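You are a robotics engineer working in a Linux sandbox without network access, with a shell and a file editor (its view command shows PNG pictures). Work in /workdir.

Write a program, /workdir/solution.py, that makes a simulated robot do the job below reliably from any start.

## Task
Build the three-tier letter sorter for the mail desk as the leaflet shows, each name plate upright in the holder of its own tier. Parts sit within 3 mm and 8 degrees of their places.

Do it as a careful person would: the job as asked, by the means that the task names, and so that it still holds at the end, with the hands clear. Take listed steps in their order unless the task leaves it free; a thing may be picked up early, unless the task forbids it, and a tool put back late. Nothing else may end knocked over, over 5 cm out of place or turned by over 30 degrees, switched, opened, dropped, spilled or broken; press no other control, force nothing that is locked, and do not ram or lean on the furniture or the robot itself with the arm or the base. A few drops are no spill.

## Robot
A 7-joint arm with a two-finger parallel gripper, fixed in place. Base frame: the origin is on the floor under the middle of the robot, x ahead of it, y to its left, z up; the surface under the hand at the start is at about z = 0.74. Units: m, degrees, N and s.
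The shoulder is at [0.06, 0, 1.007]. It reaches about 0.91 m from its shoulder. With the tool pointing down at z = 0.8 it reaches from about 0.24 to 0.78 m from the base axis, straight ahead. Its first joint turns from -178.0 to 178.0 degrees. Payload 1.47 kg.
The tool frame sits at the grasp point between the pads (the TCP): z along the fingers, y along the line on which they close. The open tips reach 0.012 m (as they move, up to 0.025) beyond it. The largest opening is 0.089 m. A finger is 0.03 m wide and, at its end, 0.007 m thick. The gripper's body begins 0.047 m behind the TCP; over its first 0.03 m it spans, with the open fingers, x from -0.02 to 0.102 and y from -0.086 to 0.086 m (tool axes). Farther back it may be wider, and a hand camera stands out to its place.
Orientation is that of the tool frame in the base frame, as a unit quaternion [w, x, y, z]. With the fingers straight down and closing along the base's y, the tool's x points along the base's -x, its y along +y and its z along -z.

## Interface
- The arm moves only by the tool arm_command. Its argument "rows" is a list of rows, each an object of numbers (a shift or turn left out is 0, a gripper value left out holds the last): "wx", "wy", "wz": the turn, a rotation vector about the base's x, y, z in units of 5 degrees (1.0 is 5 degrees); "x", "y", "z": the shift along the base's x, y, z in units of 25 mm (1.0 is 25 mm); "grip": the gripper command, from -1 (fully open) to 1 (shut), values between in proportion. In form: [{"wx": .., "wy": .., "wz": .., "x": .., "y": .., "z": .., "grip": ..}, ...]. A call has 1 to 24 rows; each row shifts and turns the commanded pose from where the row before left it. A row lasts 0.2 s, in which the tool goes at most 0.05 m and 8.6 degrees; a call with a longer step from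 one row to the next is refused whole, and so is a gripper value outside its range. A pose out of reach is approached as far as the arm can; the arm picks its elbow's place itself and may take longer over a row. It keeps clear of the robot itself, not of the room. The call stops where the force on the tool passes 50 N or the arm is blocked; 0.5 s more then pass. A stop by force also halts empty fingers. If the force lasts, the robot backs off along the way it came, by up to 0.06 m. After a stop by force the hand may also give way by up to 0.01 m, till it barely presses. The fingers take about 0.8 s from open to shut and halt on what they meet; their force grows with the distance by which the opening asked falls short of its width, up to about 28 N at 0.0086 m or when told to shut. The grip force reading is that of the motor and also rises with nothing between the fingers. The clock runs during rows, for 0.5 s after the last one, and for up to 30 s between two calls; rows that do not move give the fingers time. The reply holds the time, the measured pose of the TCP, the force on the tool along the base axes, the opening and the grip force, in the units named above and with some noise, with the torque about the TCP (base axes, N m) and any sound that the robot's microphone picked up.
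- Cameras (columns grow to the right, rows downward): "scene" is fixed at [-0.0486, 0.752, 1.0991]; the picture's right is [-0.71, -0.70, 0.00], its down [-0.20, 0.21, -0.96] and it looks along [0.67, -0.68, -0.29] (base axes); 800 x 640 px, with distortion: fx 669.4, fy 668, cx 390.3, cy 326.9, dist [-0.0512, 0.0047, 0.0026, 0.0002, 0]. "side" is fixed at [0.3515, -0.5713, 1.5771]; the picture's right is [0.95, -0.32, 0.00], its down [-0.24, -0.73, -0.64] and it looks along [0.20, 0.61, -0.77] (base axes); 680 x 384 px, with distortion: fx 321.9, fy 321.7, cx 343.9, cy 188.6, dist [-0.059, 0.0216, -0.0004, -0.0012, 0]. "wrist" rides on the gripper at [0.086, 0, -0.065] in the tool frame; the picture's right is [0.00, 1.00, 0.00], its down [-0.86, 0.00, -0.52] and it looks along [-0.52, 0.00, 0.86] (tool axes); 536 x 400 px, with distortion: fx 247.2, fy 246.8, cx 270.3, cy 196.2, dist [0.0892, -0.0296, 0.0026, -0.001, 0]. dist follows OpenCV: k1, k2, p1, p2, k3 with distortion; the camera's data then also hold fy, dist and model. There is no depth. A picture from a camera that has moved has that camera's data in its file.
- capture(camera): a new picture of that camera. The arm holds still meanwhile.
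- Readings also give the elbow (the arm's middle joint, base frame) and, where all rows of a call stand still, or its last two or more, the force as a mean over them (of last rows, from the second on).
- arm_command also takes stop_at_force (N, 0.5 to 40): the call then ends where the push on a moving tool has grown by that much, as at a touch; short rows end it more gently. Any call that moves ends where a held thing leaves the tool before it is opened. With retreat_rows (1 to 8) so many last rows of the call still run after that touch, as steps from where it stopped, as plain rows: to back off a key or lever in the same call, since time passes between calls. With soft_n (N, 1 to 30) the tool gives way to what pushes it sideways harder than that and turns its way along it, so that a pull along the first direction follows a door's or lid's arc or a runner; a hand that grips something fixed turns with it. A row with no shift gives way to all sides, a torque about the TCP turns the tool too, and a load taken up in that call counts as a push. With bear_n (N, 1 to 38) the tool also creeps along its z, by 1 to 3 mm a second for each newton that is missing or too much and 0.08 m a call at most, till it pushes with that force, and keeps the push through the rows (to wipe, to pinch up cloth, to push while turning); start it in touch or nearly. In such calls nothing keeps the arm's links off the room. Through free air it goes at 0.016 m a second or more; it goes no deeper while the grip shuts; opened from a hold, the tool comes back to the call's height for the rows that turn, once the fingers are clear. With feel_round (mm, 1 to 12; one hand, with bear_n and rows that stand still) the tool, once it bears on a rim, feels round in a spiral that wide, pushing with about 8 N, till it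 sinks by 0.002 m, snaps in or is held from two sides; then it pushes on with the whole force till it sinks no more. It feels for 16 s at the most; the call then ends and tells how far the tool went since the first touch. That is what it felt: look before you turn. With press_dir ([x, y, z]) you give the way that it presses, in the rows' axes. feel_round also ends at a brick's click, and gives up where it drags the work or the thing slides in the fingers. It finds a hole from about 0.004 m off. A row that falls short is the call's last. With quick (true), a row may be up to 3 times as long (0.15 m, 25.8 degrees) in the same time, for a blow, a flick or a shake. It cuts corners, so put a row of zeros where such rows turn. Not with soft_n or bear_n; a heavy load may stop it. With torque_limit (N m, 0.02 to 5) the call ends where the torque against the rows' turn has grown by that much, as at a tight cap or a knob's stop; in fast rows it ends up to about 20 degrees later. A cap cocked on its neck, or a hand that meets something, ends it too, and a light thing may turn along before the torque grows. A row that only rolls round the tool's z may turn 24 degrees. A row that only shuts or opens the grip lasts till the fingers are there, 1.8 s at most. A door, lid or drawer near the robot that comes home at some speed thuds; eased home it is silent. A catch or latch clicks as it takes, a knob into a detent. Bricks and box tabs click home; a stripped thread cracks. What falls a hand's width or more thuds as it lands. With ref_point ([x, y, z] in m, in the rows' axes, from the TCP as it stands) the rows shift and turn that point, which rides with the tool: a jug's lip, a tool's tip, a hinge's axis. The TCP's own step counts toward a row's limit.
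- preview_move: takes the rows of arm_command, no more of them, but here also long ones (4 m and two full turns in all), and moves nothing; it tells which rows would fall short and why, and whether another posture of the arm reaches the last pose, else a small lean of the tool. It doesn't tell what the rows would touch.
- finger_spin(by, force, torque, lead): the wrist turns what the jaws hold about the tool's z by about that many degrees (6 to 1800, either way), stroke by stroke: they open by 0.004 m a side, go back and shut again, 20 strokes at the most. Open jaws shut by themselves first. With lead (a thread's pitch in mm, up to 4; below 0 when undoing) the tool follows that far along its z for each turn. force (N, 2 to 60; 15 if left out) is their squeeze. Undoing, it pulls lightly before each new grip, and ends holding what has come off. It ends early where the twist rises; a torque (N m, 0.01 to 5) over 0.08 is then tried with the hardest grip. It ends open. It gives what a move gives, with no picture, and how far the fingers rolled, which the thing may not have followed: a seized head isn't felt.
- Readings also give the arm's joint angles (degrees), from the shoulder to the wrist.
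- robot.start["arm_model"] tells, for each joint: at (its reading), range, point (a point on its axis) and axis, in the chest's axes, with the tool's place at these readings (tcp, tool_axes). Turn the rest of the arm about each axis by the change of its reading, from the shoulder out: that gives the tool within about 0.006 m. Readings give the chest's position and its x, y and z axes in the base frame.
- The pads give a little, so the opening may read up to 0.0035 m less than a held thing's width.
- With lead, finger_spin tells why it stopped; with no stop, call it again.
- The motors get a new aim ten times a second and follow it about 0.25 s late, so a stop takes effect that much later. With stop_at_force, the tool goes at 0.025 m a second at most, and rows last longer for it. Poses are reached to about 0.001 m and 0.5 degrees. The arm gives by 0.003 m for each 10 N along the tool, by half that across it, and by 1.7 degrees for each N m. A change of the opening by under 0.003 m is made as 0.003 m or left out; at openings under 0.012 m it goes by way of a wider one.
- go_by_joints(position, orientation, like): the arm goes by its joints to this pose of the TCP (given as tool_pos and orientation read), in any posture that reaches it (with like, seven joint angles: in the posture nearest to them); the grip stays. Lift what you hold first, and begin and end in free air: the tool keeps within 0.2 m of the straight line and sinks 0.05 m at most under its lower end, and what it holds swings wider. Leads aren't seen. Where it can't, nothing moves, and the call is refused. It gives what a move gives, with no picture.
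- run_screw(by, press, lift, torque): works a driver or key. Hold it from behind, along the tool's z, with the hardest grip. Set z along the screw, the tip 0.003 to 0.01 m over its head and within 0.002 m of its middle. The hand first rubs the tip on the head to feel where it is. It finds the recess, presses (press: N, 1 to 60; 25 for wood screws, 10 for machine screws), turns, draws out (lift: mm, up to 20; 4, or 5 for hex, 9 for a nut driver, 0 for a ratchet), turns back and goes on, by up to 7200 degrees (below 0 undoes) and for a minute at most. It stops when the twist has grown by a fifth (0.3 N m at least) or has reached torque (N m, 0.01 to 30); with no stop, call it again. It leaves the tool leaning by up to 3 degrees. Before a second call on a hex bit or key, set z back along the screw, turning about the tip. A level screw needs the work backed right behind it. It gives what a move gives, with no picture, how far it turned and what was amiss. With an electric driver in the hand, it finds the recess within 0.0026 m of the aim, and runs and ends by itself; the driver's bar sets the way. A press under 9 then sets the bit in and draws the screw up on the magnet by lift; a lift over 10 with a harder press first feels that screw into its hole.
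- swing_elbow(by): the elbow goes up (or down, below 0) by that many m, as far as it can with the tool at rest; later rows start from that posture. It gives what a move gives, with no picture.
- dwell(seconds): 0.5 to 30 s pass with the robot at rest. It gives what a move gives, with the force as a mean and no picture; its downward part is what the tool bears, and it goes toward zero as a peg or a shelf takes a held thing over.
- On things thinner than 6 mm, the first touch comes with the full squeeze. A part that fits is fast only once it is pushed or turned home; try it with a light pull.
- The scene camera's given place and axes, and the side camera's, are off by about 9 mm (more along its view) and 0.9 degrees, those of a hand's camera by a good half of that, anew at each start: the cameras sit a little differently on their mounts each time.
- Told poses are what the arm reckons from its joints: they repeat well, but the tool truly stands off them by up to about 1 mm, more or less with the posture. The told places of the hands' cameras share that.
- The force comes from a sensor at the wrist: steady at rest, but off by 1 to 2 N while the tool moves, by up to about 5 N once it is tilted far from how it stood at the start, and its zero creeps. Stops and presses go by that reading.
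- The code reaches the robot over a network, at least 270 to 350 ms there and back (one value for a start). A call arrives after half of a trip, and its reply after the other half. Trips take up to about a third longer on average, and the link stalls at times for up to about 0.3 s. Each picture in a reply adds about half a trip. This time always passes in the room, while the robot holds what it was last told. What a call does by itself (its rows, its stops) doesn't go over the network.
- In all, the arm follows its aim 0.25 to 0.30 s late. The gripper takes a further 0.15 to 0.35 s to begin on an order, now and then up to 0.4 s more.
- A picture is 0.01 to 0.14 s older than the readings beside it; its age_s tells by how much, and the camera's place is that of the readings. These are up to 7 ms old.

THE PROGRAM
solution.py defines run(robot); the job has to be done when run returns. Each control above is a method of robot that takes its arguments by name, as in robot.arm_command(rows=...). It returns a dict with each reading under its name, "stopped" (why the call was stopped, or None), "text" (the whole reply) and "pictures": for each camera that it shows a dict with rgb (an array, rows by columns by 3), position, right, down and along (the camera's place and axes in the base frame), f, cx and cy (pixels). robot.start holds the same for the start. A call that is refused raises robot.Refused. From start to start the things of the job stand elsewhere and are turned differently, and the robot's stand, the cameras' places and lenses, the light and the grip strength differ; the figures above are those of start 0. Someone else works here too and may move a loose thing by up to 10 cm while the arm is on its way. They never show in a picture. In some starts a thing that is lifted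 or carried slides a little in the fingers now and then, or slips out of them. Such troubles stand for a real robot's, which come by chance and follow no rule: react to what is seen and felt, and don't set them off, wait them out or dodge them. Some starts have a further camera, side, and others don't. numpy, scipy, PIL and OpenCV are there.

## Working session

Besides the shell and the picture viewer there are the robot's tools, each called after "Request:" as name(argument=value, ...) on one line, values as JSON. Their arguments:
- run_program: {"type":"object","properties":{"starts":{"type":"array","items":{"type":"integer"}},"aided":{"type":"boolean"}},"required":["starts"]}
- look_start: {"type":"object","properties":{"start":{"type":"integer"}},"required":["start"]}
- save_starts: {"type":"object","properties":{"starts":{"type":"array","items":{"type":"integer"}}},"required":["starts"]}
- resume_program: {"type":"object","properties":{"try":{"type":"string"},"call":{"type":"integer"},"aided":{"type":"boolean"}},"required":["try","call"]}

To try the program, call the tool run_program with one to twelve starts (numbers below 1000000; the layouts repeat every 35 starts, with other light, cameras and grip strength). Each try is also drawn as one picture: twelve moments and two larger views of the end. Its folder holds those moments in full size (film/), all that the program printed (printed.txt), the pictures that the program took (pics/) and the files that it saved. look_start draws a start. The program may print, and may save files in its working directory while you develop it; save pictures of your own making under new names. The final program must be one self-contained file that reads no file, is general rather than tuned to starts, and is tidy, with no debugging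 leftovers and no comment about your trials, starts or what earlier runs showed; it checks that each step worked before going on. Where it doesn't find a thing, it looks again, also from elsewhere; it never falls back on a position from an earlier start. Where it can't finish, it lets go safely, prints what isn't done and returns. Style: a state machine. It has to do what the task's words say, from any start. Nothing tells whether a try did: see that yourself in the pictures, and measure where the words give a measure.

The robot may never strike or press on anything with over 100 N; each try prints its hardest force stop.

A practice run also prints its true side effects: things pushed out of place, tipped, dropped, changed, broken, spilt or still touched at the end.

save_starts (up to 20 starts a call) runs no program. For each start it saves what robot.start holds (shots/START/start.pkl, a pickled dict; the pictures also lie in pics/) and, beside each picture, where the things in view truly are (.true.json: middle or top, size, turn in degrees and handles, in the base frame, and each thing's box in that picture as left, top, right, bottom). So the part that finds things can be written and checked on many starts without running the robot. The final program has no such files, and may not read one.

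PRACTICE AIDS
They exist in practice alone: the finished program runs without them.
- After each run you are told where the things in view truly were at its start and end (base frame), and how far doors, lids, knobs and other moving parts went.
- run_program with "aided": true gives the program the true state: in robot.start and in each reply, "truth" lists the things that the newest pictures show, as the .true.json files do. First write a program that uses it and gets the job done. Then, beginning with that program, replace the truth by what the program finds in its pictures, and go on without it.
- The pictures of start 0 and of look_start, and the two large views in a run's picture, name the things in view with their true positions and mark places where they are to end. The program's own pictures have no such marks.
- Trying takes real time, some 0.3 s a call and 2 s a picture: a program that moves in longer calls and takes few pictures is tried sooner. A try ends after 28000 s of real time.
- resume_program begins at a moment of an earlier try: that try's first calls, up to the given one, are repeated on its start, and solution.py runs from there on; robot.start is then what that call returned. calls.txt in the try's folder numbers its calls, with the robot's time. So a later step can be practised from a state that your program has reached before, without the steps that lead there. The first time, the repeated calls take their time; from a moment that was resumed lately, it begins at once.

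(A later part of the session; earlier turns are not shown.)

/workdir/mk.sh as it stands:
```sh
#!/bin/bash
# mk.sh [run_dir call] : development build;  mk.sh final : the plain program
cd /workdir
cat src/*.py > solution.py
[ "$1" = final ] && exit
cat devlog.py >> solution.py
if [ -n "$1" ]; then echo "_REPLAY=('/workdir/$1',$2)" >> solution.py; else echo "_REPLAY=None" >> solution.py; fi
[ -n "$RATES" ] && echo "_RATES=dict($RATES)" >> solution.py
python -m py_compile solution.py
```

```bash
cd /workdir && cat src/c_vision.py src/d_find.py
```

```text
# ---------------------------------------------------------------- pictures

def told_pose(picture):
    left, _, right = np.linalg.svd(np.array([picture["right"], picture["down"], picture["along"]], float).T)
    pose = shift(*picture["position"])
    pose[:3, :3] = left @ right
    return pose


def tool_pose(reply):
    w, x, y, z = reply["orientation"]
    return twist(np.r_[reply["tool_pos"], Rotation.from_quat([x, y, z, w]).as_rotvec()])


def sample(image, pixels, method=cv2.INTER_LINEAR):
    """Values of an image at a two-dimensional array of pixel positions."""
    return cv2.remap(image, pixels.astype(np.float32), None, method, borderMode=cv2.BORDER_CONSTANT)


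def thin_edges(image, valid):
    """Edges one pixel wide; the two channels hold strength times the doubled direction."""
    gx, gy = (cv2.Sobel(image, cv2.CV_32F, *order, scale=1 / 8) for order in ((1, 0), (0, 1)))
    cos2, sin2 = (gx * gx - gy * gy).sum(2), (2 * gx * gy).sum(2)
    power = np.hypot(cos2, sin2) + 1e-6
    angle = 0.5 * np.arctan2(sin2, cos2)
    here = np.dstack(np.meshgrid(np.arange(image.shape[1]), np.arange(image.shape[0])))
    across = np.dstack([np.cos(angle), np.sin(angle)])
    crest = (power >= sample(power, here + across)) & (power >= sample(power, here - across))
    return (np.dstack([cos2, sin2]) * (crest * valid / (power + 25))[..., None]).astype(np.float32)


def widen(edges, blur):
    return cv2.GaussianBlur(edges, (0, 0), blur) * np.float32(blur * np.sqrt(2 * np.pi))


def doubled(directions):
    x, y = directions[..., 0], directions[..., 1]
    return np.stack([x * x - y * y, 2 * x * y], -1)


class HandCamera:
    """The wrist camera's lens, its told mount on the tool and the measured error of that."""

    def __init__(self, start):
        picture = start["pictures"]["wrist"]
        self.mount = inv(tool_pose(start)) @ told_pose(picture)
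        self.error = np.eye(4)
        self.focal = float(picture["f"])
        self.centre = np.array([picture["cx"], picture["cy"]], float)
        height, width = picture["rgb"].shape[:2]
        lens = np.array([[self.focal, 0, self.centre[0]],
                         [0, picture.get("fy", self.focal), self.centre[1]], [0, 0, 1]])
        self.pinhole = lens.copy()
        self.pinhole[1, 1] = self.focal
        self.lookup, _ = cv2.initUndistortRectifyMap(
            lens, np.array(picture.get("dist", np.zeros(5)), float), None, self.pinhole, (width, height), cv2.CV_32FC2)
        self.valid = ((self.lookup > 3) & (self.lookup < (width - 4, height - 4))).all(2).astype(np.float32)


class View:
    """One picture of the wrist camera, freed of distortion."""

    def __init__(self, camera, picture, readings):
        self.camera = camera
        self.tool = told_pose(picture) @ inv(camera.mount)
        self.tool[:3, 3] = readings["tool_pos"]
        self.fingers = hand_shape(readings["grip_width"], with_body=False)
        smooth = cv2.GaussianBlur(np.asarray(picture["rgb"], np.float32), (0, 0), 0.55)
        self.image = cv2.remap(smooth, camera.lookup, None, cv2.INTER_CUBIC, borderMode=cv2.BORDER_REPLICATE)
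        self._edges = {}

    @property
    def pose(self):
        return self.tool @ self.camera.mount @ self.camera.error

    def edges(self, blur):
        if blur not in self._edges:
            self._edges[blur] = (widen(self.edges(0), blur) if blur
                                 else thin_edges(cv2.GaussianBlur(self.image, (0, 0), 0.5), self.camera.valid))
        return self._edges[blur]

    def strange_edges(self, known):
        """The thin edges that none of the known (shape, pose) things accounts for."""
        edges = self.edges(0)
        expected = np.zeros_like(edges)
        for shape, pose in known:
            points, normals = self.outline(shape, pose)
            for pixel, normal in zip(self.pixels(apply(inv(self.pose) @ pose, points)), normals):
                ends = np.int32(pixel + 0.5 + np.outer((1, -1), normal[::-1] * (-1, 1)) * shape.step).tolist()
                cv2.line(expected, *ends, doubled(normal).tolist(), 3)
        return edges * ((edges * expected).sum(2) < 0.7 * np.linalg.norm(edges, axis=2))[..., None]

    def pixels(self, local):
        """Where points given in the camera's frame appear."""
        return local[..., :2] / np.maximum(local[..., 2:], 0.01) * self.camera.focal + self.camera.centre

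    def shows(self, points, screens=()):
        """Which points are in the picture and hidden by neither the fingers nor the (shape, pose) screens."""
        local = apply(inv(self.pose), points)
        shown = local[:, 2] > 0.02
        if shown.any():
            shown &= sample(self.camera.valid, self.pixels(local)[None])[0] > 0.99
        for shape, pose in [(self.fingers, self.tool), *screens]:
            back = inv(pose)
            shown[shown] = ~shape.hides(apply(back, self.pose[:3, 3]), apply(back, points[shown]))
        return shown

    def colours(self, points):
        return sample(self.image, self.pixels(apply(inv(self.pose), points))[None])[0]

    def outline(self, shape, pose, screens=()):
        """The visible edge points of a shape (in its own frame) and their normals in the picture."""
        points, tangents = shape.outline(apply(inv(pose), self.pose[:3, 3]))
        shown = self.shows(apply(pose, points), [(shape, pose), *screens])
        points, tangents, to_camera = points[shown], tangents[shown], inv(self.pose) @ pose
        along = unit(self.pixels(apply(to_camera, points + 1e-4 * tangents)) - self.pixels(apply(to_camera, points)))
        return points, along[:, ::-1] * (-1, 1)

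    def nearest_edges(self, pixels, normals, reach):
        """Offset along each normal to the likeliest edge, and a weight from 0 to 1 for it."""
        steps = span(2 * reach + 1.5, 0.5)
        rays = pixels[:, None] + steps[:, None] * normals[:, None]
        sideways = normals[:, None, ::-1] * (-1.2, 1.2)
        profile = sum(sample(self.image, rays + k * sideways, cv2.INTER_CUBIC) for k in (-1, 0, 1)) / 3
        slope, steps = np.linalg.norm(profile[:, 2:] - profile[:, :-2], axis=2), steps[2:-2]
        before, middle, after = slope[:, :-2], slope[:, 1:-1], slope[:, 2:]
        strength = np.where((middle > before) & (middle >= after), middle ** 2 / (middle ** 2 + 36), 0)
        best = np.arange(len(pixels)), (strength * np.exp(-0.5 * (steps / reach) ** 2)).argmax(1)
        bend = np.minimum(before[best] - 2 * middle[best] + after[best], -1e-6)
        return steps[best[1]] + np.clip(0.25 * (before[best] - after[best]) / bend, -0.5, 0.5), strength[best]

    def from_above(self, height, corner, size, cell):
        """The picture laid onto a level plane, and where that is covered."""
        plane = np.array([[cell, 0, corner[0]], [0, cell, corner[1]], [0, 0, height], [0, 0, 1]])
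        warp = self.camera.pinhole @ inv(self.pose)[:3] @ plane
        flags = cv2.INTER_LINEAR | cv2.WARP_INVERSE_MAP
        image, valid = (cv2.warpPerspective(layer, warp, size, flags=flags)
                        for layer in (self.image, self.camera.valid))
        depth = warp[2, 0] * np.arange(size[0]) + warp[2, 1] * np.arange(size[1])[:, None] + warp[2, 2]
        return image, cv2.erode(valid * (depth > 0), np.ones((3, 3)))


# ---------------------------------------------------------------- fitting shapes to pictures

class Match:
    """A shape's visible edge points in one view, each paired with an edge of the picture."""

    def __init__(self, view, shape, pose, screens, reach):
        self.view = view
        self.points, self.normals = view.outline(shape, pose, screens)
        self.targets, self.weights = np.zeros((0, 2)), np.zeros(0)
        if len(self.points):
            pixels = view.pixels(apply(inv(view.pose) @ pose, self.points))
            offsets, self.weights = view.nearest_edges(pixels, self.normals, reach)
            self.targets = pixels + offsets[:, None] * self.normals

    def equations(self, pose, frame, tolerance):
        """Misses in pixels, their robust weights, and their slopes against twists of `frame` and the camera."""
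        to_camera = inv(self.view.pose) @ pose
        local = apply(to_camera, self.points)
        misses = ((self.view.pixels(local) - self.targets) * self.normals).sum(1)
        pull = np.c_[self.normals, -(self.normals * local[:, :2]).sum(1) / local[:, 2]]
        pull *= self.view.camera.focal / local[:, 2:]
        inner = pull @ (to_camera @ frame)[:3, :3]
        return (misses, self.weights / (1 + (misses / tolerance) ** 2),
                np.c_[inner, np.cross(apply(inv(frame), self.points), inner)], -np.c_[pull, np.cross(local, pull)])


@dataclass
class Fit:
    pose: np.ndarray
    support: float
    count: int


def scan(views, shape, pose, twists, screens=(), blur=1.2, frame=np.eye(4)):
    """How well the pictures' edges agree with the shape after each twist of `frame` (0 to 1)."""
    moves = frame @ twist(twists) @ inv(frame)
    total, count = np.zeros(len(twists)), 0
    for view in views:
        points, normals = view.outline(shape, pose, screens)
        if len(points):
            poses = (inv(view.pose) @ pose @ moves).astype(np.float32)
            local = points.astype(np.float32) @ poses[:, :3, :3].transpose(0, 2, 1) + poses[:, None, :3, 3]
            total += np.clip((sample(view.edges(blur), view.pixels(local)) * doubled(normals)).sum(2), -0.2, 1).sum(1)
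            count += len(points)
    return total / max(count, 0.4 * len(views) * (len(shape.points) + 2 * len(shape.rod_points)))


def fit(views, shape, expected, errors, screens=(), start=None, frame=np.eye(4), reaches=(2.5, 1.6, 1.1)):
    """Refines a pose by its edges.  `errors` tells how far it may stray from `expected`, in `frame`."""
    pose = expected if start is None else start
    for reach in reaches:
        matches = [Match(view, shape, pose, screens, reach) for view in views]
        for _ in range(4):
            normal = np.diag(errors ** -2.0)
            right = normal @ untwist(inv(expected @ frame) @ pose @ frame)
            for match in matches:
                misses, weights, slopes, _ = match.equations(pose, frame, 0.45 * reach)
                normal = normal + 2 * (slopes.T * weights) @ slopes
                right = right + 2 * (slopes.T * weights) @ misses
            pose = pose @ frame @ twist(-np.linalg.solve(normal, right)) @ inv(frame)
    weights = np.concatenate([match.equations(pose, frame, 1.0)[1] for match in matches])
    return Fit(pose, weights.sum() / max(len(weights), 1), len(weights))


def locate(views, shape, guess, errors, twists, screens=(), blur=1.2, frame=np.eye(4)):
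    """Refines a guess, or the best place of a scan round it where that fits clearly better."""
    best = twists[scan(views, shape, guess, twists, screens, blur, frame).argmax()]
    near, far = (fit(views, shape, start, errors, screens, frame=frame)
                 for start in (guess, guess @ frame @ twist(best) @ inv(frame)))
    return far if far.support > near.support + 0.04 else near


def calibrate(camera, sightings, poses):
    """Solves for the camera's mounting error and returns the trays' poses.

    `sightings` holds (tray's colour, view, tray's pose in the camera's frame); `poses` the rough poses.
    """
    names = list(poses)
    errors = np.concatenate([spread(5, 5, 5, 1, 1, 1)] + [spread(50, 50, 1, 0.02, 0.02, 20)] * len(names))
    expected, poses = dict(poses), dict(poses)
    matches = [(name, Match(view, TRAY, view.pose @ seen, (), 1.1)) for name, view, seen in sightings]
    for tolerance in (20, 10, 5, 3, 2, 1.5, 1, 1):
        normal = np.diag(errors ** -2.0)
        right = normal @ np.concatenate([untwist(camera.error)]
                                        + [untwist(inv(expected[name]) @ poses[name]) for name in names])
        for name, match in matches:
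            misses, weights, of_tray, of_camera = match.equations(poses[name], np.eye(4), tolerance)
            slopes = np.c_[of_camera, of_tray]
            at = np.r_[0:6, np.arange(6) + 6 * (1 + names.index(name))]
            normal[np.ix_(at, at)] += 0.2 * (slopes.T * weights) @ slopes
            right[at] += 0.2 * (slopes.T * weights) @ misses
        steps = twist(-np.linalg.solve(normal, right).reshape(-1, 6))
        camera.error = camera.error @ steps[0]
        poses = {name: poses[name] @ step for name, step in zip(names, steps[1:])}
    return poses


# ---------------------------------------------------------------- finding things

FLAT = spread(6, 6, 6, 0.7, 0.7, 4)
UPRIGHT = spread(3, 3, 0.5, 0.2, 0.2, 0.01)
FLOOR_POINTS = grid(x=span(0.09, 0.015), y=span(0.06, 0.015), z=(FLOOR_Z,))[:, :3]
WALL_POINTS = np.vstack([grid(x=span(0.09, 0.01), y=(-0.0828, 0.0828), z=(0.022,)),
                         grid(x=(0.1168,), y=span(0.07, 0.01), z=(0.022,))])[:, :3]
PLATE_FACE = grid(x=span(0.026, 0.0065), z=(0.001, 0.007, 0.013))[:, :3]


def peaks(scores, radius, count):
    """Indices of the highest local maxima of a two-dimensional array."""
    tops = np.argwhere((scores == cv2.dilate(scores, np.ones((2 * radius + 1,) * 2))) & (scores > 0))
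    return tops[np.argsort(-scores[tuple(tops.T)])[:count]]


def distinct(fits, least_count, least_support=0.63, apart=0.03):
    """The convincing fits, one for each place, the best first."""
    kept = []
    for result in sorted(fits, key=lambda result: -result.support):
        if (result.support > least_support and result.count > least_count
                and all(gap(result.pose, other.pose) > apart for other in kept)):
            kept.append(result)
    return kept


def match_from_above(view, points, tangents, height, centre, reach, cell, yaws, count):
    """Level poses at which an outline in the plane `height` agrees best with the picture."""
    half = int(np.linalg.norm(points[:, :2], axis=1).max() / cell) + 2
    size = 2 * (int(reach / cell) + half) + 1
    corner = np.asarray(centre[:2]) - cell * (size // 2)
    edges = widen(thin_edges(*view.from_above(height, corner, (size, size), cell)), 1.2)
    scores = []
    for yaw in yaws:
        template = np.zeros((2 * half + 1, 2 * half + 1, 2), np.float32)
        columns, rows = np.round(apply(turn(z=yaw), points)[:, :2] / cell).astype(int).T + half
        np.add.at(template, (rows, columns), -doubled(apply(turn(z=yaw), tangents)))
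        scores.append(cv2.matchTemplate(edges, template, cv2.TM_CCORR))
    scores = np.array(scores)
    return [shift(*(corner + cell * (np.array([column, row]) + half)), height)
            @ turn(z=yaws[scores[:, row, column].argmax()]) for row, column in peaks(scores.max(0), 3, count)]


def median_colour(view, shape, pose, points):
    points = apply(pose, points)
    points = points[view.shows(points, [(shape, pose)])]
    return np.median(view.colours(points), axis=0) + 1 if len(points) >= 8 else None


def tray_colour(view, pose):
    """Judged by the walls, which unlike the floor catch no glare."""
    floor, walls = (median_colour(view, TRAY, pose, points) for points in (FLOOR_POINTS, WALL_POINTS))
    if floor is None or walls is None or floor[1] > 1.12 * floor[::2].mean() or floor[0] > 1.45 * floor[2]:
        return None
    if walls[2] > 1.5 * walls[0] and floor[2] > 1.15 * floor[0] and walls[2] > 1.2 * walls[1] + 3:
        return "blue"
    return "white" if walls.mean() > 0.4 * np.percentile(view.image[::4, ::4].mean(2), 97) else "black"


def find_trays(view, centre, reach):
    """The best fit for each colour of tray whose middle lies within `reach` of `centre`."""
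    rim = TRAY.points[:, 2] > 38 * MM
    guesses = []
    for height in (TABLE_Z + 0.028, TABLE_Z + 0.05):
        places = match_from_above(view, TRAY.points[rim], TRAY.tangents[rim], height, centre, reach,
                                  2.5 * MM, np.arange(0, 360, 3.0), 24)
        guesses += [guess for guess in (place @ shift(z=-0.04) for place in places) if tray_colour(view, guess)][:8]
    offsets = grid(span(0.006, 0.002), span(0.006, 0.002), span(0.012, 0.004), rz=span(2, 2))
    fits = [locate([view], TRAY, guess @ turn(z=flip), FLAT, offsets) for guess in guesses for flip in (0, 180)]
    fits = distinct(fits, 200, least_support=0.55, apart=0.16)
    return {colour: result for result in fits[::-1] if (colour := tray_colour(view, result.pose))}


def find_posts(views, shape, height, centre, reach, screens, count):
    """Likely places of an upright, round shape, the best first."""
    tile, cell = 21, 2.5 * MM
    middles = span(reach, tile * cell)
    offsets = (np.arange(tile) - tile // 2) * cell
    scores = np.block([[scan(views, shape, shift(centre[0] + x, centre[1] + y, height), grid(offsets, offsets),
                             screens).reshape(tile, tile) for y in middles] for x in middles])
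    origin = np.asarray(centre[:2]) + middles[0] + offsets[0]
    return [shift(*(origin + cell * index), height) for index in peaks(scores.astype(np.float32), 6, count)]


def tint(colours, name):
    """How clearly (0 to 1) colours are those of steel, of wood or of the red, yellow or green plate."""
    red, green, blue = np.moveaxis(np.log(np.maximum(colours, 0) + 12), -1, 0)
    margins = {"red": (red - green - 0.4, 0.45 - abs(green - blue)),
               "yellow": (green - blue - 0.55, 0.45 - abs(red - green - 0.25)),
               "green": (green - red - 0.08, green - blue - 0.35),
               "wood": (red - blue - 0.28, 0.4 - abs(red - green - 0.1)),
               "steel": (0.33 - abs(red - blue), 0.2 - abs(green - (red + blue) / 2))}[name]
    return np.clip(np.minimum(*margins) / 0.15, 0, 1)


def tint_at(views, name, points):
    """Mean tint over the views at an array of points."""
    return np.mean([tint(sample(view.image, view.pixels(apply(inv(view.pose), points))), name) for view in views], 0)


def find_risers(views, centre, reach, screens):
    """Poses of the risers that stand in sleeves."""
    places = find_posts(views, STORED_RISER, BOARD_Z + 38 * MM, centre, reach, screens, 14)
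    return distinct([fit(views, STORED_RISER, pose, UPRIGHT, screens) for pose in places], 90, 0.52)


def find_hoops(views, centre, reach, screens):
    """Poses of the hoops that stand in sleeves; one visible leg is enough."""
    results = []
    for leg in find_posts(views, STORED_LEG, BOARD_Z + 2 * MM, centre, reach, screens, 16):
        swings, options = grid(rz=span(9, 1)), []
        for yaw in range(0, 360, 18):
            guess = leg @ turn(z=yaw) @ shift(x=0.085)
            scores = scan(views, STORED_HOOP, guess, swings, screens, frame=shift(x=-0.085))
            options.append((scores.max(), leg @ turn(z=yaw) @ twist(swings[scores.argmax()]) @ shift(x=0.085)))
        results.append(fit(views, STORED_HOOP, max(options, key=lambda option: option[0])[1],
                           spread(3, 3, 0.5, 0.5, 0.1, 2), screens))
    return distinct(results, 150, 0.57)


def find_plates(views, centre, reach, screens, colour):
    """Poses of the plates of that colour that stand upright on a board."""
    cell, height = 3 * MM, BOARD_Z + 15 * MM
    steps = span(reach, cell)
    places = grid(centre[0] + steps, centre[1] + steps, (height + 8 * MM,))[:, :3].reshape(len(steps), -1, 3)
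    votes = cv2.GaussianBlur(tint_at(views, colour, places).astype(np.float32) ** 2, (0, 0), 2.5)
    offsets = grid(span(0.021, 0.0015), span(0.009, 0.0015), rz=(-3, 0, 3))
    results = []
    for i, j in peaks(votes, 8, 12):
        options = []
        for yaw in range(0, 180, 9):
            guess = shift(*places[i, j, :2], height) @ turn(z=yaw)
            poses = guess @ twist(offsets)
            faces = PLATE_FACE @ poses[:, :3, :3].transpose(0, 2, 1) + poses[:, None, :3, 3]
            scores = tint_at(views, colour, faces).mean(1) * scan(views, STANDING_PLATE, guess, offsets, screens)
            options.append((scores.max(), poses[scores.argmax()]))
        result = fit(views, STANDING_PLATE, max(options, key=lambda option: option[0])[1],
                     spread(2, 2, 0.5, 1, 0.2, 3), screens)
        if tint_at(views, colour, apply(result.pose, PLATE_FACE)[None]).mean() > 0.3:
            results.append(result)
    return distinct(results, 70)
```

```bash
cd /workdir && cat src/e_arm.py src/f_kit.py
```

```text
# ---------------------------------------------------------------- the arm

SHOULDER = np.array([0.06, 0.0, 1.007])
FULL_OPENING = 0.0888
FAST, STEADY, SLOW, CREEP = 45 * MM, 20 * MM, 4 * MM, 1.2 * MM  # the way gone in one row


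def bearing(position):
    return np.degrees(np.arctan2(position[1] - SHOULDER[1], position[0] - SHOULDER[0]))


def wrist_turn(pose):
    """Turn of the hand from the middle of the last joint's range."""
    return wrap(yaw_of(pose) - bearing(pose[:3, 3]))


def reach_margin(pose):
    """How much farther the wrist could go out or in; below zero the pose is out of reach."""
    axis = pose[:3, 2]
    flange = pose[:3, 3] - 0.247 * axis - SHOULDER
    distance = np.linalg.norm(flange - 0.076 * square_to(flange - 0.15 * Z, axis))
    return min(0.64 - distance, distance - 0.13)


def blend(start, goal, share):
    """A pose between two others, reached without winding the wrist past its ends."""
    position = start[:3, 3] + share * (goal[:3, 3] - start[:3, 3])
    yaw = bearing(position) + wrist_turn(start) + share * (wrist_turn(goal) - wrist_turn(start))
    first, last = (untwist(inv(hand_pose(pose[:3, 3], yaw_of(pose))) @ pose) for pose in (start, goal))
    return hand_pose(position, yaw) @ twist(first + share * (last - first))


def way_between(start, goal):
    """Shift and rotation vector along the base's axes."""
    return np.r_[goal[:3, 3] - start[:3, 3], untwist(goal @ inv(start))[3:]]


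def moved(pose, way):
    result = twist(np.r_[0, 0, 0, way[3:]]) @ pose
    result[:3, 3] = pose[:3, 3] + way[:3]
    return result


class Dropped(Exception):
    """The held part has left the fingers."""


class Arm:
    """Moves the tool through poses and keeps its latest readings."""

    def __init__(self, robot):
        self.robot = robot
        self.reply = robot.start
        self.camera = HandCamera(robot.start)
        self.held = 0.0     # the width of what the fingers hold

    @property
    def pose(self):
        return tool_pose(self.reply)

    @property
    def height(self):
        return self.reply["tool_pos"][2]

    @property
    def opening(self):
        return self.reply["grip_width"]

    @property
    def elbow_swing(self):
        return self.reply["joint angles"][2]

    @property
    def force(self):
        return np.array(self.reply["ft_force"])

    def _read(self, reply):
        self.reply = reply
        if self.held and (self.opening < 0.4 * self.held or "left the tool" in (reply["stopped"] or "")):
            self.held = 0.0
            raise Dropped

    def look(self):
        return View(self.camera, self.robot.capture(camera="wrist")["pictures"]["wrist"], self.reply)

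    def move(self, *legs, opening=None, touch=None):
        """Runs (pose, pace) legs in straight lines.  True unless something stopped the tool."""
        rows, aims = [], [self.pose]
        for goal, pace in legs:
            way = way_between(aims[-1], goal)
            length = max(np.linalg.norm(way[:3]) / pace, np.degrees(np.linalg.norm(way[3:])) / min(8.4, 300 * pace))
            count = max(1, int(np.ceil(length - 1e-6)))
            values = np.r_[way[:3] / 0.025, np.degrees(way[3:]) / 5] / count
            for _ in range(count):
                rows.append(dict(zip(("x", "y", "z", "wx", "wy", "wz"), values.tolist())))
                aims.append(moved(aims[-1], way / count))
        if opening is not None:
            rows[0]["grip"] = self._grip_value(opening)
        options = {"stop_at_force": touch} if touch else {}
        for first in range(0, len(rows), 24):
            self._read(self.robot.arm_command(rows=rows[first:first + 24], **options))
            short = np.linalg.norm(aims[min(first + 24, len(rows))][:3, 3] - self.pose[:3, 3])
            if self.reply["stopped"] or short > 8 * MM:
                return False
        return True

    def rise(self, *stages, **options):
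        """Goes straight up or down through (height over the present pose, pace) stages."""
        return self.move(*((shift(z=height) @ self.pose, pace) for height, pace in stages), **options)

    def align(self, goal, lever, tolerance):
        """Takes up what the joints fall short by, till points `lever` from the tool are in place.

        Short steps overshoot, since the joints stick and slip, so each is asked for only in part.
        """
        for _ in range(3):
            way = way_between(self.pose, goal)
            off, turned = np.linalg.norm(way[:2]), lever * np.linalg.norm(way[3:])
            if max(off, turned) < tolerance:
                break
            way[:2] *= max(0.5, 1 - 0.4 * MM / max(off, 0.1 * MM))
            way[2] *= abs(way[2]) > MM
            way[3:] *= 0.7 * (turned > tolerance)
            self.move((moved(self.pose, way), SLOW), (moved(self.pose, way), SLOW))

    def wobble(self, drop, radius, touch):
        """Goes down in small circles, which lets a pin slide over a chamfer where it would stick."""
        count = max(12, int(drop / (0.3 * MM)))
        legs = []
        for row in range(1, count + 1):
            swing, angle = radius * min(1, row / 2, (count - row) / 2), row * np.pi / 3
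            legs.append((shift(swing * np.cos(angle), swing * np.sin(angle), -drop * row / count) @ self.pose, SLOW))
        return self.move(*legs, touch=touch)

    def shut(self, width):
        """True if the fingers have met a thing of that width."""
        self._read(self.robot.arm_command(rows=[{"grip": 1.0}]))
        self.held = width if abs(self.opening - width) < 1.5 * MM + 0.05 * width else 0.0
        return self.held > 0

    def open(self, opening):
        self.held = 0.0
        self._read(self.robot.arm_command(rows=[{"grip": self._grip_value(opening)}]))

    def wait(self, seconds):
        self._read(self.robot.dwell(seconds=seconds))

    @staticmethod
    def _grip_value(opening):
        return float(np.clip(1 - 2 * opening / FULL_OPENING, -1, 1))

    def straighten(self, goal):
        """Goes to a pose in free air with the elbow over the arm, where reach and wrist range are largest."""
        x, y, z, w = Rotation.from_matrix(goal[:3, :3]).as_quat().tolist()
        posture = [float(bearing(goal[:3, 3])), 10, 0, 105, 0, 70, float(-wrist_turn(goal))]
        with contextlib.suppress(self.robot.Refused):
            self._read(self.robot.go_by_joints(position=goal[:3, 3].tolist(), orientation=[w, x, y, z], like=posture))


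# ---------------------------------------------------------------- the kit and the leaflet

@dataclass(eq=False)
class Kind:
    """How parts of one kind look and how they are handled."""
    shape: Shape
    stored: Shape       # together with what it stands in on the board
    fallen: Shape
    sketch: np.ndarray
    face: np.ndarray    # points that show its colour
    width: float        # between the pads
    opening: float      # of the fingers before the grasp
    depth: float        # how far it goes into its seat
    chamfer: float      # how far it goes in before it is guided
    lever: float        # from the grip to the farthest pin or hole
    push: float         # the hardest that it is pushed; a plate's holder overhangs the risers and can tip its tier
    pace: float         # where it may meet its seat
    grips: list         # where the pads take it when it is upright, x toward the camera
    pitches: tuple      # leans of the hand that still give a sound grip
    pinches: list       # (middle, closing axis, width) in millimetres, for when it has fallen over
    righting: list      # (place along its z axis, width) in millimetres, to stand it up from lying flat
    symmetries: list
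    tumble: tuple       # after a fall: its usual turn about x, and the scatter of its turns about x, y and z
    play: np.ndarray    # how loosely its place in the fingers is known, in the tool's frame
    convincing: float   # the least support of a fit that shows it to be there


HALF_TURNS = [turn(z=yaw) for yaw in (0, 180)]
ALL_ROUND = [turn(z=yaw) for yaw in range(0, 360, 30)]

PLATES = Kind(
    PLATE, STANDING_PLATE, PLATE, PLATE.sketch(60), face=grid(x=span(0.024, 0.012), z=(-0.003, 0.012))[:, :3],
    width=3 * MM, opening=20 * MM, depth=9 * MM, chamfer=2 * MM, lever=0.03, push=4, pace=0.6 * MM,
    grips=[shift(z=13 * MM) @ yaw for yaw in HALF_TURNS], pitches=(0, 10, -10),
    pinches=([((0, 0, z), X, 60) for z in (0, 9, -9)] + [((x, 0, 0), Z, 30) for x in (0, 20, -20)]
             + [((x, 0, z), Y, 3) for x in (0, 22, -22) for z in (8, -8)]),
    righting=[(9, 60)], symmetries=HALF_TURNS, tumble=(90, 45, 35, 180),
    play=spread(0.2, 0.4, 0.2, 0.1, 0.2, 0.05), convincing=0.5)
RISERS = Kind(
    RISER, STORED_RISER, lying_riser_shape(), riser_sketch(), face=grid(z=span(0.028, 0.014))[:, :3],
    width=15 * MM, opening=35 * MM, depth=16 * MM, chamfer=4 * MM, lever=0.04, push=10, pace=1.5 * MM,
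    grips=[shift(z=6 * MM) @ yaw for yaw in ALL_ROUND], pitches=(0, 10, 20, 30),
    pinches=[((0, 0, z), X, 15) for z in (0, 10, -10)] + [((0, 0, 0), Z, 72)],
    righting=[(6, 15)], symmetries=[yaw @ turn(x=flip) for yaw in ALL_ROUND for flip in (0, 180)],
    tumble=(90, 30, 0, 180), play=spread(0.5, 0.6, 0.5, 0.2, 0.5, 0.01), convincing=0.45)
HOOPS = Kind(
    HOOP, STORED_HOOP, HOOP.gleaming(), HOOP.gleaming().sketch(60), face=grid(x=span(0.06, 0.03), z=(0.059,))[:, :3],
    width=8 * MM, opening=30 * MM, depth=16 * MM, chamfer=4 * MM, lever=0.09, push=10, pace=1.5 * MM,
    grips=[shift(z=57 * MM) @ yaw for yaw in HALF_TURNS], pitches=(0, 10, -10),
    pinches=[((x, 0, 59), None, 8) for x in (0, 15, -15, 30, -30)],
    righting=[], symmetries=HALF_TURNS, tumble=(75, 40, 8, 25),
    play=spread(0.5, 0.6, 0.5, 2, 0.5, 0.3), convincing=0.45)
TIERS = Kind(
    TRAY, TRAY, TRAY, TRAY.sketch(60), face=FLOOR_POINTS,
    width=3 * MM, opening=26 * MM, depth=16 * MM, chamfer=4 * MM, lever=0.12, push=10, pace=1.5 * MM,
    grips=[shift(y=y * MM, z=21 * MM) @ yaw for y in (84.5, -84.5) for yaw in HALF_TURNS], pitches=(0, 10, -10),
    pinches=[], righting=[], symmetries=[np.eye(4)], tumble=(0, 14, 10, 12),
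    play=spread(1, 0.6, 1, 3, 2, 0.5), convincing=0.4)
KINDS = {"plate": PLATES, "riser": RISERS, "hoop": HOOPS, "tier": TIERS}


@dataclass(eq=False)
class Part:
    name: str
    pose: np.ndarray
    shape: Shape        # as it looks where it is; a tier's includes the small parts put into it
    home: np.ndarray    # where the kit had it
    placed: bool = False

    @property
    def kind(self):
        return KINDS[self.name.split()[-1]]

    @property
    def colour(self):
        return self.name.split()[0] if " " in self.name else "steel"

    @property
    def hull(self):
        return apply(self.pose, self.shape.hull)


@dataclass(eq=False)
class Step:
    name: str           # of the part to put in
    tier: str           # that takes it
    seat: np.ndarray    # in that tier's frame
    done: bool = False

    def __str__(self):
        return f"{self.name} onto the {self.tier}"


def leaflet_steps():
    steps = []
    for tier, plate, above in (("black", "red", "blue"), ("blue", "yellow", "white"), ("white", "green", None)):
        tier = f"{tier} tier"
        steps.append(Step(f"{plate} plate", tier, shift(-125.2 * MM, 0, 19 * MM) @ turn(z=90)))
        if above:
            steps += [Step("riser", tier, shift(x * MM, y * MM, 60 * MM)) for x, y in BOSSES]
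            steps.append(Step(f"{above} tier", tier, shift(z=80 * MM)))
        else:
            steps += [Step("hoop", tier, shift(0, y * MM, 24 * MM)) for y in (94, -94)]
    return steps


# ---------------------------------------------------------------- grips

PAD_CENTRE = 14 * MM    # beyond the TCP
SKIM = 0.4 * MM         # between the fingertips and the floor on which a fallen part lies


@dataclass
class Grip:
    hold: np.ndarray        # the tool's pose in the part's frame
    width: float
    opening: float
    cost: float
    ready: bool = True      # the part can go into its seat in this grip
    grounded: bool = False  # the fingertips reach down to the floor


def upright_grips(kind):
    return [Grip(place @ hand_pose((0, 0, 0), 0, pitch) @ shift(z=-PAD_CENTRE), kind.width, kind.opening, abs(pitch) / 4)
            for place, pitch in itertools.product(kind.grips, kind.pitches)]


def laid_flat(kind, pose, floor):
    return frame_at((*pose[:2, 3], floor + kind.width / 2), Z, pose[:3, 2])


def righting_grips(kind):
    """Slanting grips on a part that is laid flat; a quarter turn of the hand then stands it upright."""
    flips = [symmetry for symmetry in kind.symmetries if symmetry[1, 1] > 0.99]
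    return [Grip(flip @ hand_pose((0, SKIM - kind.width / 2, z * MM), 90, pitch) @ shift(15 * MM, 0, -tip_reach(width * MM)),
                 width * MM, (width + 12) * MM, 0, grounded=True)
            for flip, (z, width), pitch in itertools.product(flips, kind.righting, (-30, -38))]


def pinches(part):
    """Ways to get hold of a part that lies anyhow, good only for carrying it to a better place."""
    grips, floor = [], part.hull[:, 2].min() + SKIM
    for middle, axis, width in part.kind.pinches:
        across = unit(np.cross(part.pose[:3, 0], Z)) if axis is None else part.pose[:3, :3] @ axis
        if abs(across[2]) > 0.7:
            continue
        across[2] *= abs(across[2]) > 0.3
        centre = apply(part.pose, np.multiply(middle, MM))
        off_centre = np.linalg.norm(np.subtract(middle, part.kind.pinches[0][0]))
        for sign, (pitch, aside) in itertools.product((1, -1), ((0, 0), (0, 10), (0, -10), (25, 14), (-25, -14))):
            pose = frame_at(centre, sign * across, -Z) @ turn(y=pitch) @ shift(aside * MM, 0, 8 * MM - tip_reach(width * MM))
            short = max(0, floor - apply(pose, fingertips(width * MM))[:, 2].min())
            cost = 100 + abs(aside) + abs(pitch) + off_centre / 2 + width / 4 + 30 * abs(across[2])
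            grips.append(Grip(inv(part.pose) @ shift(z=short) @ pose, width * MM, (width + 12) * MM, cost, False, short > 0))
    return grips


def floor_places(part, hold, tier):
    """Tool poses that lay a held plate or riser on a tier's floor, as flat as a modest lean of the hand allows."""
    axes = (hand_pose((0, 0, 0), 0) @ inv(hold))[:3, :3].T
    upper_side = square_to(Z, axes[2]) if part.kind is RISERS else axes[1] * np.copysign(1, axes[1, 2])
    lean = min(np.arccos(np.clip(upper_side[2], -1, 1)), np.radians(35))
    hand = twist(np.r_[0, 0, 0, lean * unit(np.cross(upper_side, Z))]) @ hand_pose((0, 0, 0), 0)
    for yaw in ALL_ROUND:
        pose = yaw @ hand @ inv(hold)
        place = tier.pose[:3, 3] - 0.03 * square_to(pose[:3, 2], Z) - pose[:3, 3]
        place[2] = tier.pose[2, 3] + FLOOR_Z - apply(pose, part.shape.hull)[:, 2].min()
        yield shift(*place) @ pose @ hold


def hanging_places(hold, tier):
    """Tool poses that lay a hoop's bar across a rear corner of a tier, where its legs can swing down outside."""
    bar = frame_at((0, 0, 0.059), np.cross(-hold[:3, 2], X), square_to(-hold[:3, 2], X))
    for side, half_turn in itertools.product((1, -1), HALF_TURNS):
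        chord = tier.pose @ shift(0.0765, 0.0425 * side, 0.044) @ turn(z=-45 * side)
        pose = chord @ half_turn @ inv(bar)
        if side * chord[:3, 1] @ pose[:3, 2] < 0.2:
            yield pose @ hold


# ---------------------------------------------------------------- the room

class Room:
    """A map of the heights of all that stands on the table."""
    CELL, CORNER, SIZE = 2 * MM, np.array([0.0, -0.75]), (500, 825)

    def __init__(self, heights=None):
        self.heights = np.full(self.SIZE, TABLE_Z, np.float32) if heights is None else heights
        self._widened = {0: self.heights}

    def _cells(self, points):
        return tuple(np.clip((points[:, :2] - self.CORNER) // self.CELL, 0, np.array(self.SIZE) - 1).astype(int).T)

    def plus(self, *clouds):
        heights = self.heights.copy()
        for points in clouds:
            np.maximum.at(heights, self._cells(points), points[:, 2].astype(np.float32))
        return Room(heights)

    def plus_leaflet(self, back, middle):
        """The leaflet leans back from the line x = `back`, behind the kit."""
        x, y = (np.indices(self.SIZE) + 0.5) * self.CELL + self.CORNER[:, None, None]
        slope = TABLE_Z + np.clip(2.2 * (x - back), 0, 0.25) * (abs(y - middle) < 0.28)
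        return Room(np.maximum(self.heights, slope.astype(np.float32)))

    def plus_boards(self, views):
        """The boards are where all the views show wood."""
        layers = [view.from_above(BOARD_Z, self.CORNER + self.CELL / 2, self.SIZE, self.CELL) for view in views]
        votes = sum((tint(image, "wood") > 0.5) * valid for image, valid in layers)
        return Room(np.maximum(self.heights, np.float32(BOARD_Z) * (votes.T > len(views) - 0.5)))

    def intrusion(self, points, margin):
        """How far each point lies under the top of anything within `margin` of it."""
        if margin not in self._widened:
            disc = cv2.getStructuringElement(cv2.MORPH_ELLIPSE, (2 * round(margin / self.CELL) + 1,) * 2)
            self._widened[margin] = cv2.dilate(self.heights, disc)
        return self._widened[margin][self._cells(points)] - points[:, 2]

    def engulfs(self, points, margin=0):
        """Whether a thing made of these points would stick in something else."""
        return (self.intrusion(points, margin) > 5 * MM).mean() > 0.2

    def strain(self, pose, opening):
        """How ill a tool pose suits the arm and the room; at some hundreds it cannot be used."""
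        points = apply(pose, hand_shape(round(opening, 3)).hull)
        crowding = sum(weight * np.maximum(self.intrusion(points, margin), 0).sum()
                       for margin, weight in ((8 * MM, 300), (20 * MM, 10), (40 * MM, 1)))
        crowding += 3000 * np.maximum(self.intrusion(apply(pose, fingertips(opening)), 2 * MM) - 2 * MM, 0).sum()
        reach = min(reach_margin(pose), reach_margin(shift(z=0.06) @ pose))
        winding = abs(wrist_turn(pose))
        stretching = max(0, pose[:2, 2] @ unit(pose[:2, 3] - SHOULDER[:2]) - 0.5)
        return (crowding + (max(0, 0.03 - reach) / 0.003) ** 2 + 60 * stretching
                + winding / 90 + (max(0, winding - 135) / 3) ** 2)


# ---------------------------------------------------------------- finding a part that may lie anyhow

def agreement(views, edge_maps, part, poses):
    """How well edges and colours agree with a part at each of many poses; rough, and blind to what hides what."""
    points, tangents, offsets, weights = np.hsplit(part.kind.sketch.astype(np.float32), (3, 6, 7))
    face, scores = part.kind.face.astype(np.float32), []
    for chunk in np.array_split(poses.astype(np.float32), len(poses) // 4000 + 1):
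        total = 0
        for view, edges in zip(views, edge_maps):
            to_camera = inv(view.pose).astype(np.float32) @ chunk
            axes, origin = to_camera[:, :3, :3].transpose(0, 2, 1), to_camera[:, None, :3, 3]
            local, along = points @ axes + origin, tangents @ axes
            normals = unit(along[..., 1::-1] * local[..., 2:] - local[..., 1::-1] * along[..., 2:]) * np.float32([-1, 1])
            local[..., :2] += normals * offsets
            total += np.clip((sample(edges, view.pixels(local)) * doubled(normals) * weights).sum(2), -0.7, 0.7).mean(1)
            if part.kind is not TIERS:
                colours = sample(view.image, view.pixels(face @ axes + origin))
                total += (1 if part.kind is PLATES else 0.1) * tint(colours, part.colour).mean(1)
        scores.append(total / len(views))
    return np.concatenate(scores)


def scattered_poses(part, centre, scatter, room, random):
    """Poses in which a part may have come to rest; a fifth of them stand as it last did."""
    count, kind = 200000, part.kind
    askew = random.random(count) < 0.6
    angles = random.normal(0, kind.tumble[1:], (count, 3)) * np.c_[askew, askew, np.ones(count)]
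    angles += (kind.tumble[0], 0, yaw_of(part.pose))
    angles[:, 2] += 180 * random.integers(0, min(2, len(kind.symmetries)), count)
    poses = np.tile(part.pose, (count, 1, 1))
    poses[:, :2, 3] = centre[:2] + random.normal(0, scatter, (count, 2)) * random.uniform(0.3, 1, (count, 1))
    fallen, pushed = poses[count // 5:], poses[:count // 5]
    pushed[:, :3, :3] = Rotation.from_euler("z", random.normal(0, 10, (len(pushed), 1)), True).as_matrix() @ part.pose[:3, :3]
    fallen[:, :3, :3] = Rotation.from_euler("xyz", angles[count // 5:], True).as_matrix()
    fallen[:, :2, 3] -= fallen[:, :2, :3] @ kind.shape.hull.mean(0)
    ground = np.where(random.random(len(fallen)) < 0.5, fallen[:, 2, 3] + room.intrusion(fallen[:, :3, 3], 4 * MM),
                      random.uniform(TABLE_Z, BOARD_Z + 6 * MM, len(fallen)))
    underside = (fallen[:, 2, :3] @ kind.shape.hull[::len(kind.shape.hull) // 60].T).min(1)
    fallen[:, 2, 3] = ground - underside + askew[count // 5:] * random.exponential(5 * MM, len(fallen))
    return poses


def likely_poses(views, part, centre, scatter, room, known):
    """Tries many poses at random and improves the best of them in ever finer steps."""
    random = np.random.default_rng(0)
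    strange = [view.strange_edges(known) for view in views]
    poses = scattered_poses(part, centre, scatter, room, random)
    scores = agreement(views, [widen(edges, 3) for edges in strange], part, poses)
    hull = part.kind.shape.hull
    middle, levers = hull.mean(0), 1.5 * np.sqrt(hull.var(0).sum() - hull.var(0) + 0.01 ** 2)
    for keep, tries, step, blur in ((2000, 20, 4, 3), (800, 30, 3, 2), (250, 40, 2, 2), (80, 60, 1.3, 1.2), (60, 60, 0.8, 1.2)):
        twists = random.normal(0, step * MM, (keep * tries, 6)) / np.r_[1, 1, 1, levers]
        twists[::tries] = 0
        poses = np.repeat(poses[np.argsort(-scores)[:keep]], tries, 0) @ shift(*middle) @ twist(twists) @ shift(*-middle)
        scores = agreement(views, [widen(edges, blur) for edges in strange], part, poses)
        best = np.arange(keep) * tries + scores.reshape(keep, tries).argmax(1)
        poses, scores = poses[best], scores[best]
    return distinct([Fit(*pair, 1) for pair in zip(poses, scores)], 0, 0.25, 6 * MM)[:8]


def has_colour(views, part, pose):
    if part.kind is TIERS:
        return any(tray_colour(view, pose) == part.colour for view in views)
    return tint_at(views, part.colour, apply(pose, part.kind.face)[None]).mean() > 0.35


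def lettering_is_up(views, pose, screens):
    """The lettering runs nearer to a plate's top edge than to its bottom edge."""
    face = grid(x=span(0.02, 0.001), z=span(0.011, 0.001))[:, :3]
    moment = 0
    for view in views:
        points = apply(pose, face)
        strokes = abs(np.diff(view.colours(points).mean(1).reshape(41, -1), axis=0))
        shown = view.shows(points, screens).reshape(41, -1)
        facing = abs(unit(view.pose[:3, 3] - pose[:3, 3]) @ pose[:3, 1])
        moment += facing * ((strokes * (shown[1:] & shown[:-1])) @ span(0.011, 0.001)).sum()
    return moment > 0


def fit_in_seat(views, kind, seat, screens):
    return locate(views, kind.shape, seat, spread(1, 1, 3, 2, 2, 1), grid(z=np.arange(17) * MM), screens)


def find_loose(views, part, centre, scatter, room, others, seats):
    """The pose of a part near `centre` or in one of the `seats`, or None."""
    kind, known = part.kind, [(other.shape, other.pose) for other in others]
    screens = [(other.shape, other.pose) for other in others if other.kind is TIERS]
    fits = distinct([fit_in_seat(views, kind, seat, screens) for seat in seats], 130, 0.55)
    for rough in likely_poses(views, part, centre, scatter, room, known):
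        result = max((fit(views, shape, rough.pose, spread(3, 3, 3, 5, 5, 5), screens) for shape in {kind.shape, kind.fallen}),
                     key=lambda result: result.support)
        if (min(rough.support, 0.4) + result.support > 0.9 and has_colour(views, part, result.pose)
                and not room.engulfs(apply(result.pose, kind.shape.hull))):
            fits.append(result)
    fits = distinct(fits, 100, 0.5)
    if not fits:
        return None
    pose = fits[0].pose
    if kind is RISERS:
        axis = pose[:3, 2] * np.copysign(1, pose[2, 2])
        return frame_at(pose[:3, 3], square_to(Z + 0.01 * X, axis), axis)
    if kind is PLATES:
        slotted = lean_of(pose) < 25 and any(gap(pose, seat) < 0.01 for seat in seats)
        return pose if (is_upright(pose) if slotted else lettering_is_up(views, pose, screens)) else pose @ turn(y=180)
    return pose
```

```bash
cd /workdir && cat devlog.py st.py tr.py; RATES="riser=0.25,plate=0.35,hoop=0.5,tier=0.3" ./mk.sh
```

```text
import pickle as _pk, time as _tm, sys as _sys
_TRACE = []; _ARMED = [None]; _DROPS = {}; _RNG = [None]
def _note(*a): _TRACE.append(' '.join(str(x) for x in a))
def _f(v, k=1): return np.array2string(np.asarray(v) * k, precision=1, suppress_small=True, max_line_width=200)
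_U = np.array([1e3, 1e3, 1e3, 57.3, 57.3, 57.3])
class _Logged:
    def __init__(s, robot, replay=None, upto=0):
        s._r = robot; s.replay = replay; s.upto = upto; s.start = replay[0][2] if replay else robot.start
        s.Refused = robot.Refused if robot else RuntimeError; s.log = [('start', {}, s.start, 0)]; s.t0 = _tm.time()
    def __getattr__(s, name):
        def call(**k):
            n = len(s.log)
            if n <= s.upto:
                assert s.replay[n][0] == name, (n, name, s.replay[n][0])
                k, r = s.replay[n][1:3]
            elif s._r is None: raise StopIteration
            elif name == 'arm_command' and _ARMED[0] is not None:
                rows = k['rows']; m = min(int(_ARMED[0] * len(rows)), 14); _ARMED[0] = None
                rows = [dict(x) for x in rows[:m + 2]]; rows[min(m, len(rows) - 1)]['grip'] = 1 - 2 * (_B[0].arm.opening + 0.014) / 0.0888
                r = s._r.arm_command(rows=rows + [{'z': 0}] * 2 + [{'z': 0, 'grip': 1}] + [{'z': 0}] * 4)
                r['stopped'] = 'stopped: the held thing left the tool (made up)'
            else: r = getattr(s._r, name)(**k)
            s.log.append((name, k, r, _tm.time() - s.t0))
            if name == 'capture': _note(f'  #{n} capture')
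            else: _note(f'  #{n}', name[:5], len(k.get('rows', ())), 't', r['t'], _f(r['tool_pos'], 1e3), 'F', r['ft_force'], 'w', round(r['grip_width'] * 1e3, 1), 'j3', r['joint angles'][2], (r['stopped'] or '')[:70])
            return r
        return call
_locate = locate
def locate(views, shape, guess, errors, twists, screens=(), blur=1.2, frame=np.eye(4)):
    r = _locate(views, shape, guess, errors, twists, screens, blur, frame)
    who = _sys._getframe(1).f_code.co_name
    if _ROBOT[0] is None: return r
    if who == 'fit_in_seat': who = _sys._getframe(2).f_code.co_name.strip('<>')
    if who != 'find_trays':
        _note(f'    {who} n={r.count} s={r.support:.2f} d', _f(untwist(inv(guess @ frame) @ r.pose @ frame) * _U), 'at', _f(r.pose[:3, 3], 1e3), round(yaw_of(r.pose), 1))
        _FITS.append((who, len(_ROBOT[0].log) - 1, views, shape, guess, r, screens))
    return r
_find_loose = find_loose
def find_loose(*a):
    p = _find_loose(*a); _note('    found', None if p is None else (_f(p[:3, 3], 1e3), _f(p[:3, 2]), round(yaw_of(p)))); return p
_setback = Builder.setback
def _sb(self, trouble, remedy): _note('!!', trouble); return _setback(self, trouble, remedy)
Builder.setback = _sb
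_RATES = {}
_FITS, _ROBOT, _B = [], [None], [None]
def _wrap_state(name):
    f = getattr(Builder, name)
    def g(self):
        _B[0] = self; _note(name.upper(), self.step, f'[after call {len(_ROBOT[0].log) - 1}]')
        if name == 'aim' and _RATES and id(self.step) not in _DROPS:
            _DROPS[id(self.step)] = 1; a, b = _RNG[0].random(2)
            if a < _RATES.get(self.step.name.split()[-1], 0): _ARMED[0] = b
        if name == 'grasp': _note('    grip', self.part.name, 'ready', self.grip.ready, 'w', self.grip.width, 'cost', round(self.grip.cost), round(self.grip_cost(self.room(self.part), self.part.pose, self.grip)), 'lean', round(lean_of(self.part.pose @ self.grip.hold)), 'part', _f(self.part.pose[:3, 3], 1e3), _f(self.part.pose[:3, 2]))
        return f(self)
    setattr(Builder, name, g)
for _s in State:
    if _s is not State.DONE: _wrap_state(_s.name.lower())
_run = run
def run(robot):
    _ROBOT[0] = r = _Logged(robot, _pk.load(open(_REPLAY[0] + '/log.pkl', 'rb')), _REPLAY[1]) if _REPLAY else _Logged(robot)
    _RNG[0] = np.random.default_rng(int(r.start['pictures']['wrist']['rgb'].astype(int).sum()))
    try:
        _run(r)
    finally:
        _pk.dump(r.log, open('log.pkl', 'wb')); open('trace.txt', 'w').write('\n'.join(_TRACE) + '\n')
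"""digest of runs: setbacks, weak fits"""
import sys,re,glob,os
for d in sys.argv[1:]:
    T=open(d+'/trace.txt').read().split('\n');P=open(d+'/printed.txt').read().strip().split('\n');st='';out=[]
    for l in T:
        if re.match('[A-Z]',l): st=l
        if l.startswith('!!'): out.append(f"  {st.split()[0]} {st.split()[-1]} {l[3:]}")
        if l.startswith('    found') and os.environ.get('V'): out.append(l)
        if l.startswith('    grip') and os.environ.get('V') and abs(float(l.split('[')[-1].strip(' ]').split()[-1]))<.99: out.append(l)
        m=re.match(r'    (\w+) n=(\d+) s=([\d.]+) d \[(.*?)\]',l)
        if m and m[1]!='listcomp' and m[1]!='find_loose':
            v=[abs(float(x)) for x in m[4].split()]
            if float(m[3])<.5 or (m[1]!='sight_tier' and max(v)>(2 if m[1]=='measure_hold' else 2.5)): out.append(f"  {st[:20]} {st.split()[-1]} {l.strip().split(' at ')[0]}")
    print('==',d[5:],P[-1][-150:]);out and print('\n'.join(out))
"""tr.py RUN from to [name]: trace between calls, with the truth of things whose name holds `name`"""
import sys,re,pickle,glob,numpy as np
d=glob.glob('runs/'+sys.argv[1]+'*')[0];a,b=map(int,sys.argv[2:4]);L=pickle.load(open(d+'/log.pkl','rb'));n=0;last={}
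for l in open(d+'/trace.txt').read().split('\n'):
    m=re.match(r'  #(\d+)',l)
    if m: n=int(m[1])
    if a<=n<=b:
        if re.match('[A-Z]',l): l=l.split()[0]
        l=re.sub(r' +',' ',l).replace('arm_c','').replace('stopped in row','row').replace('the push on the tool grew by','')
        print(l[:int(sys.argv[5]) if len(sys.argv)>5 else 118])
        if m and len(sys.argv)>4:
            for t in L[n][2].get('truth',[]):
                if any(k in t['name'] for k in sys.argv[4].split(',')):
                    v=(t['name'],tuple(t['centre']),t.get('yaw'),t.get('tilt'))
                    if v not in last: last[v]=1;print('      T',*v)
```

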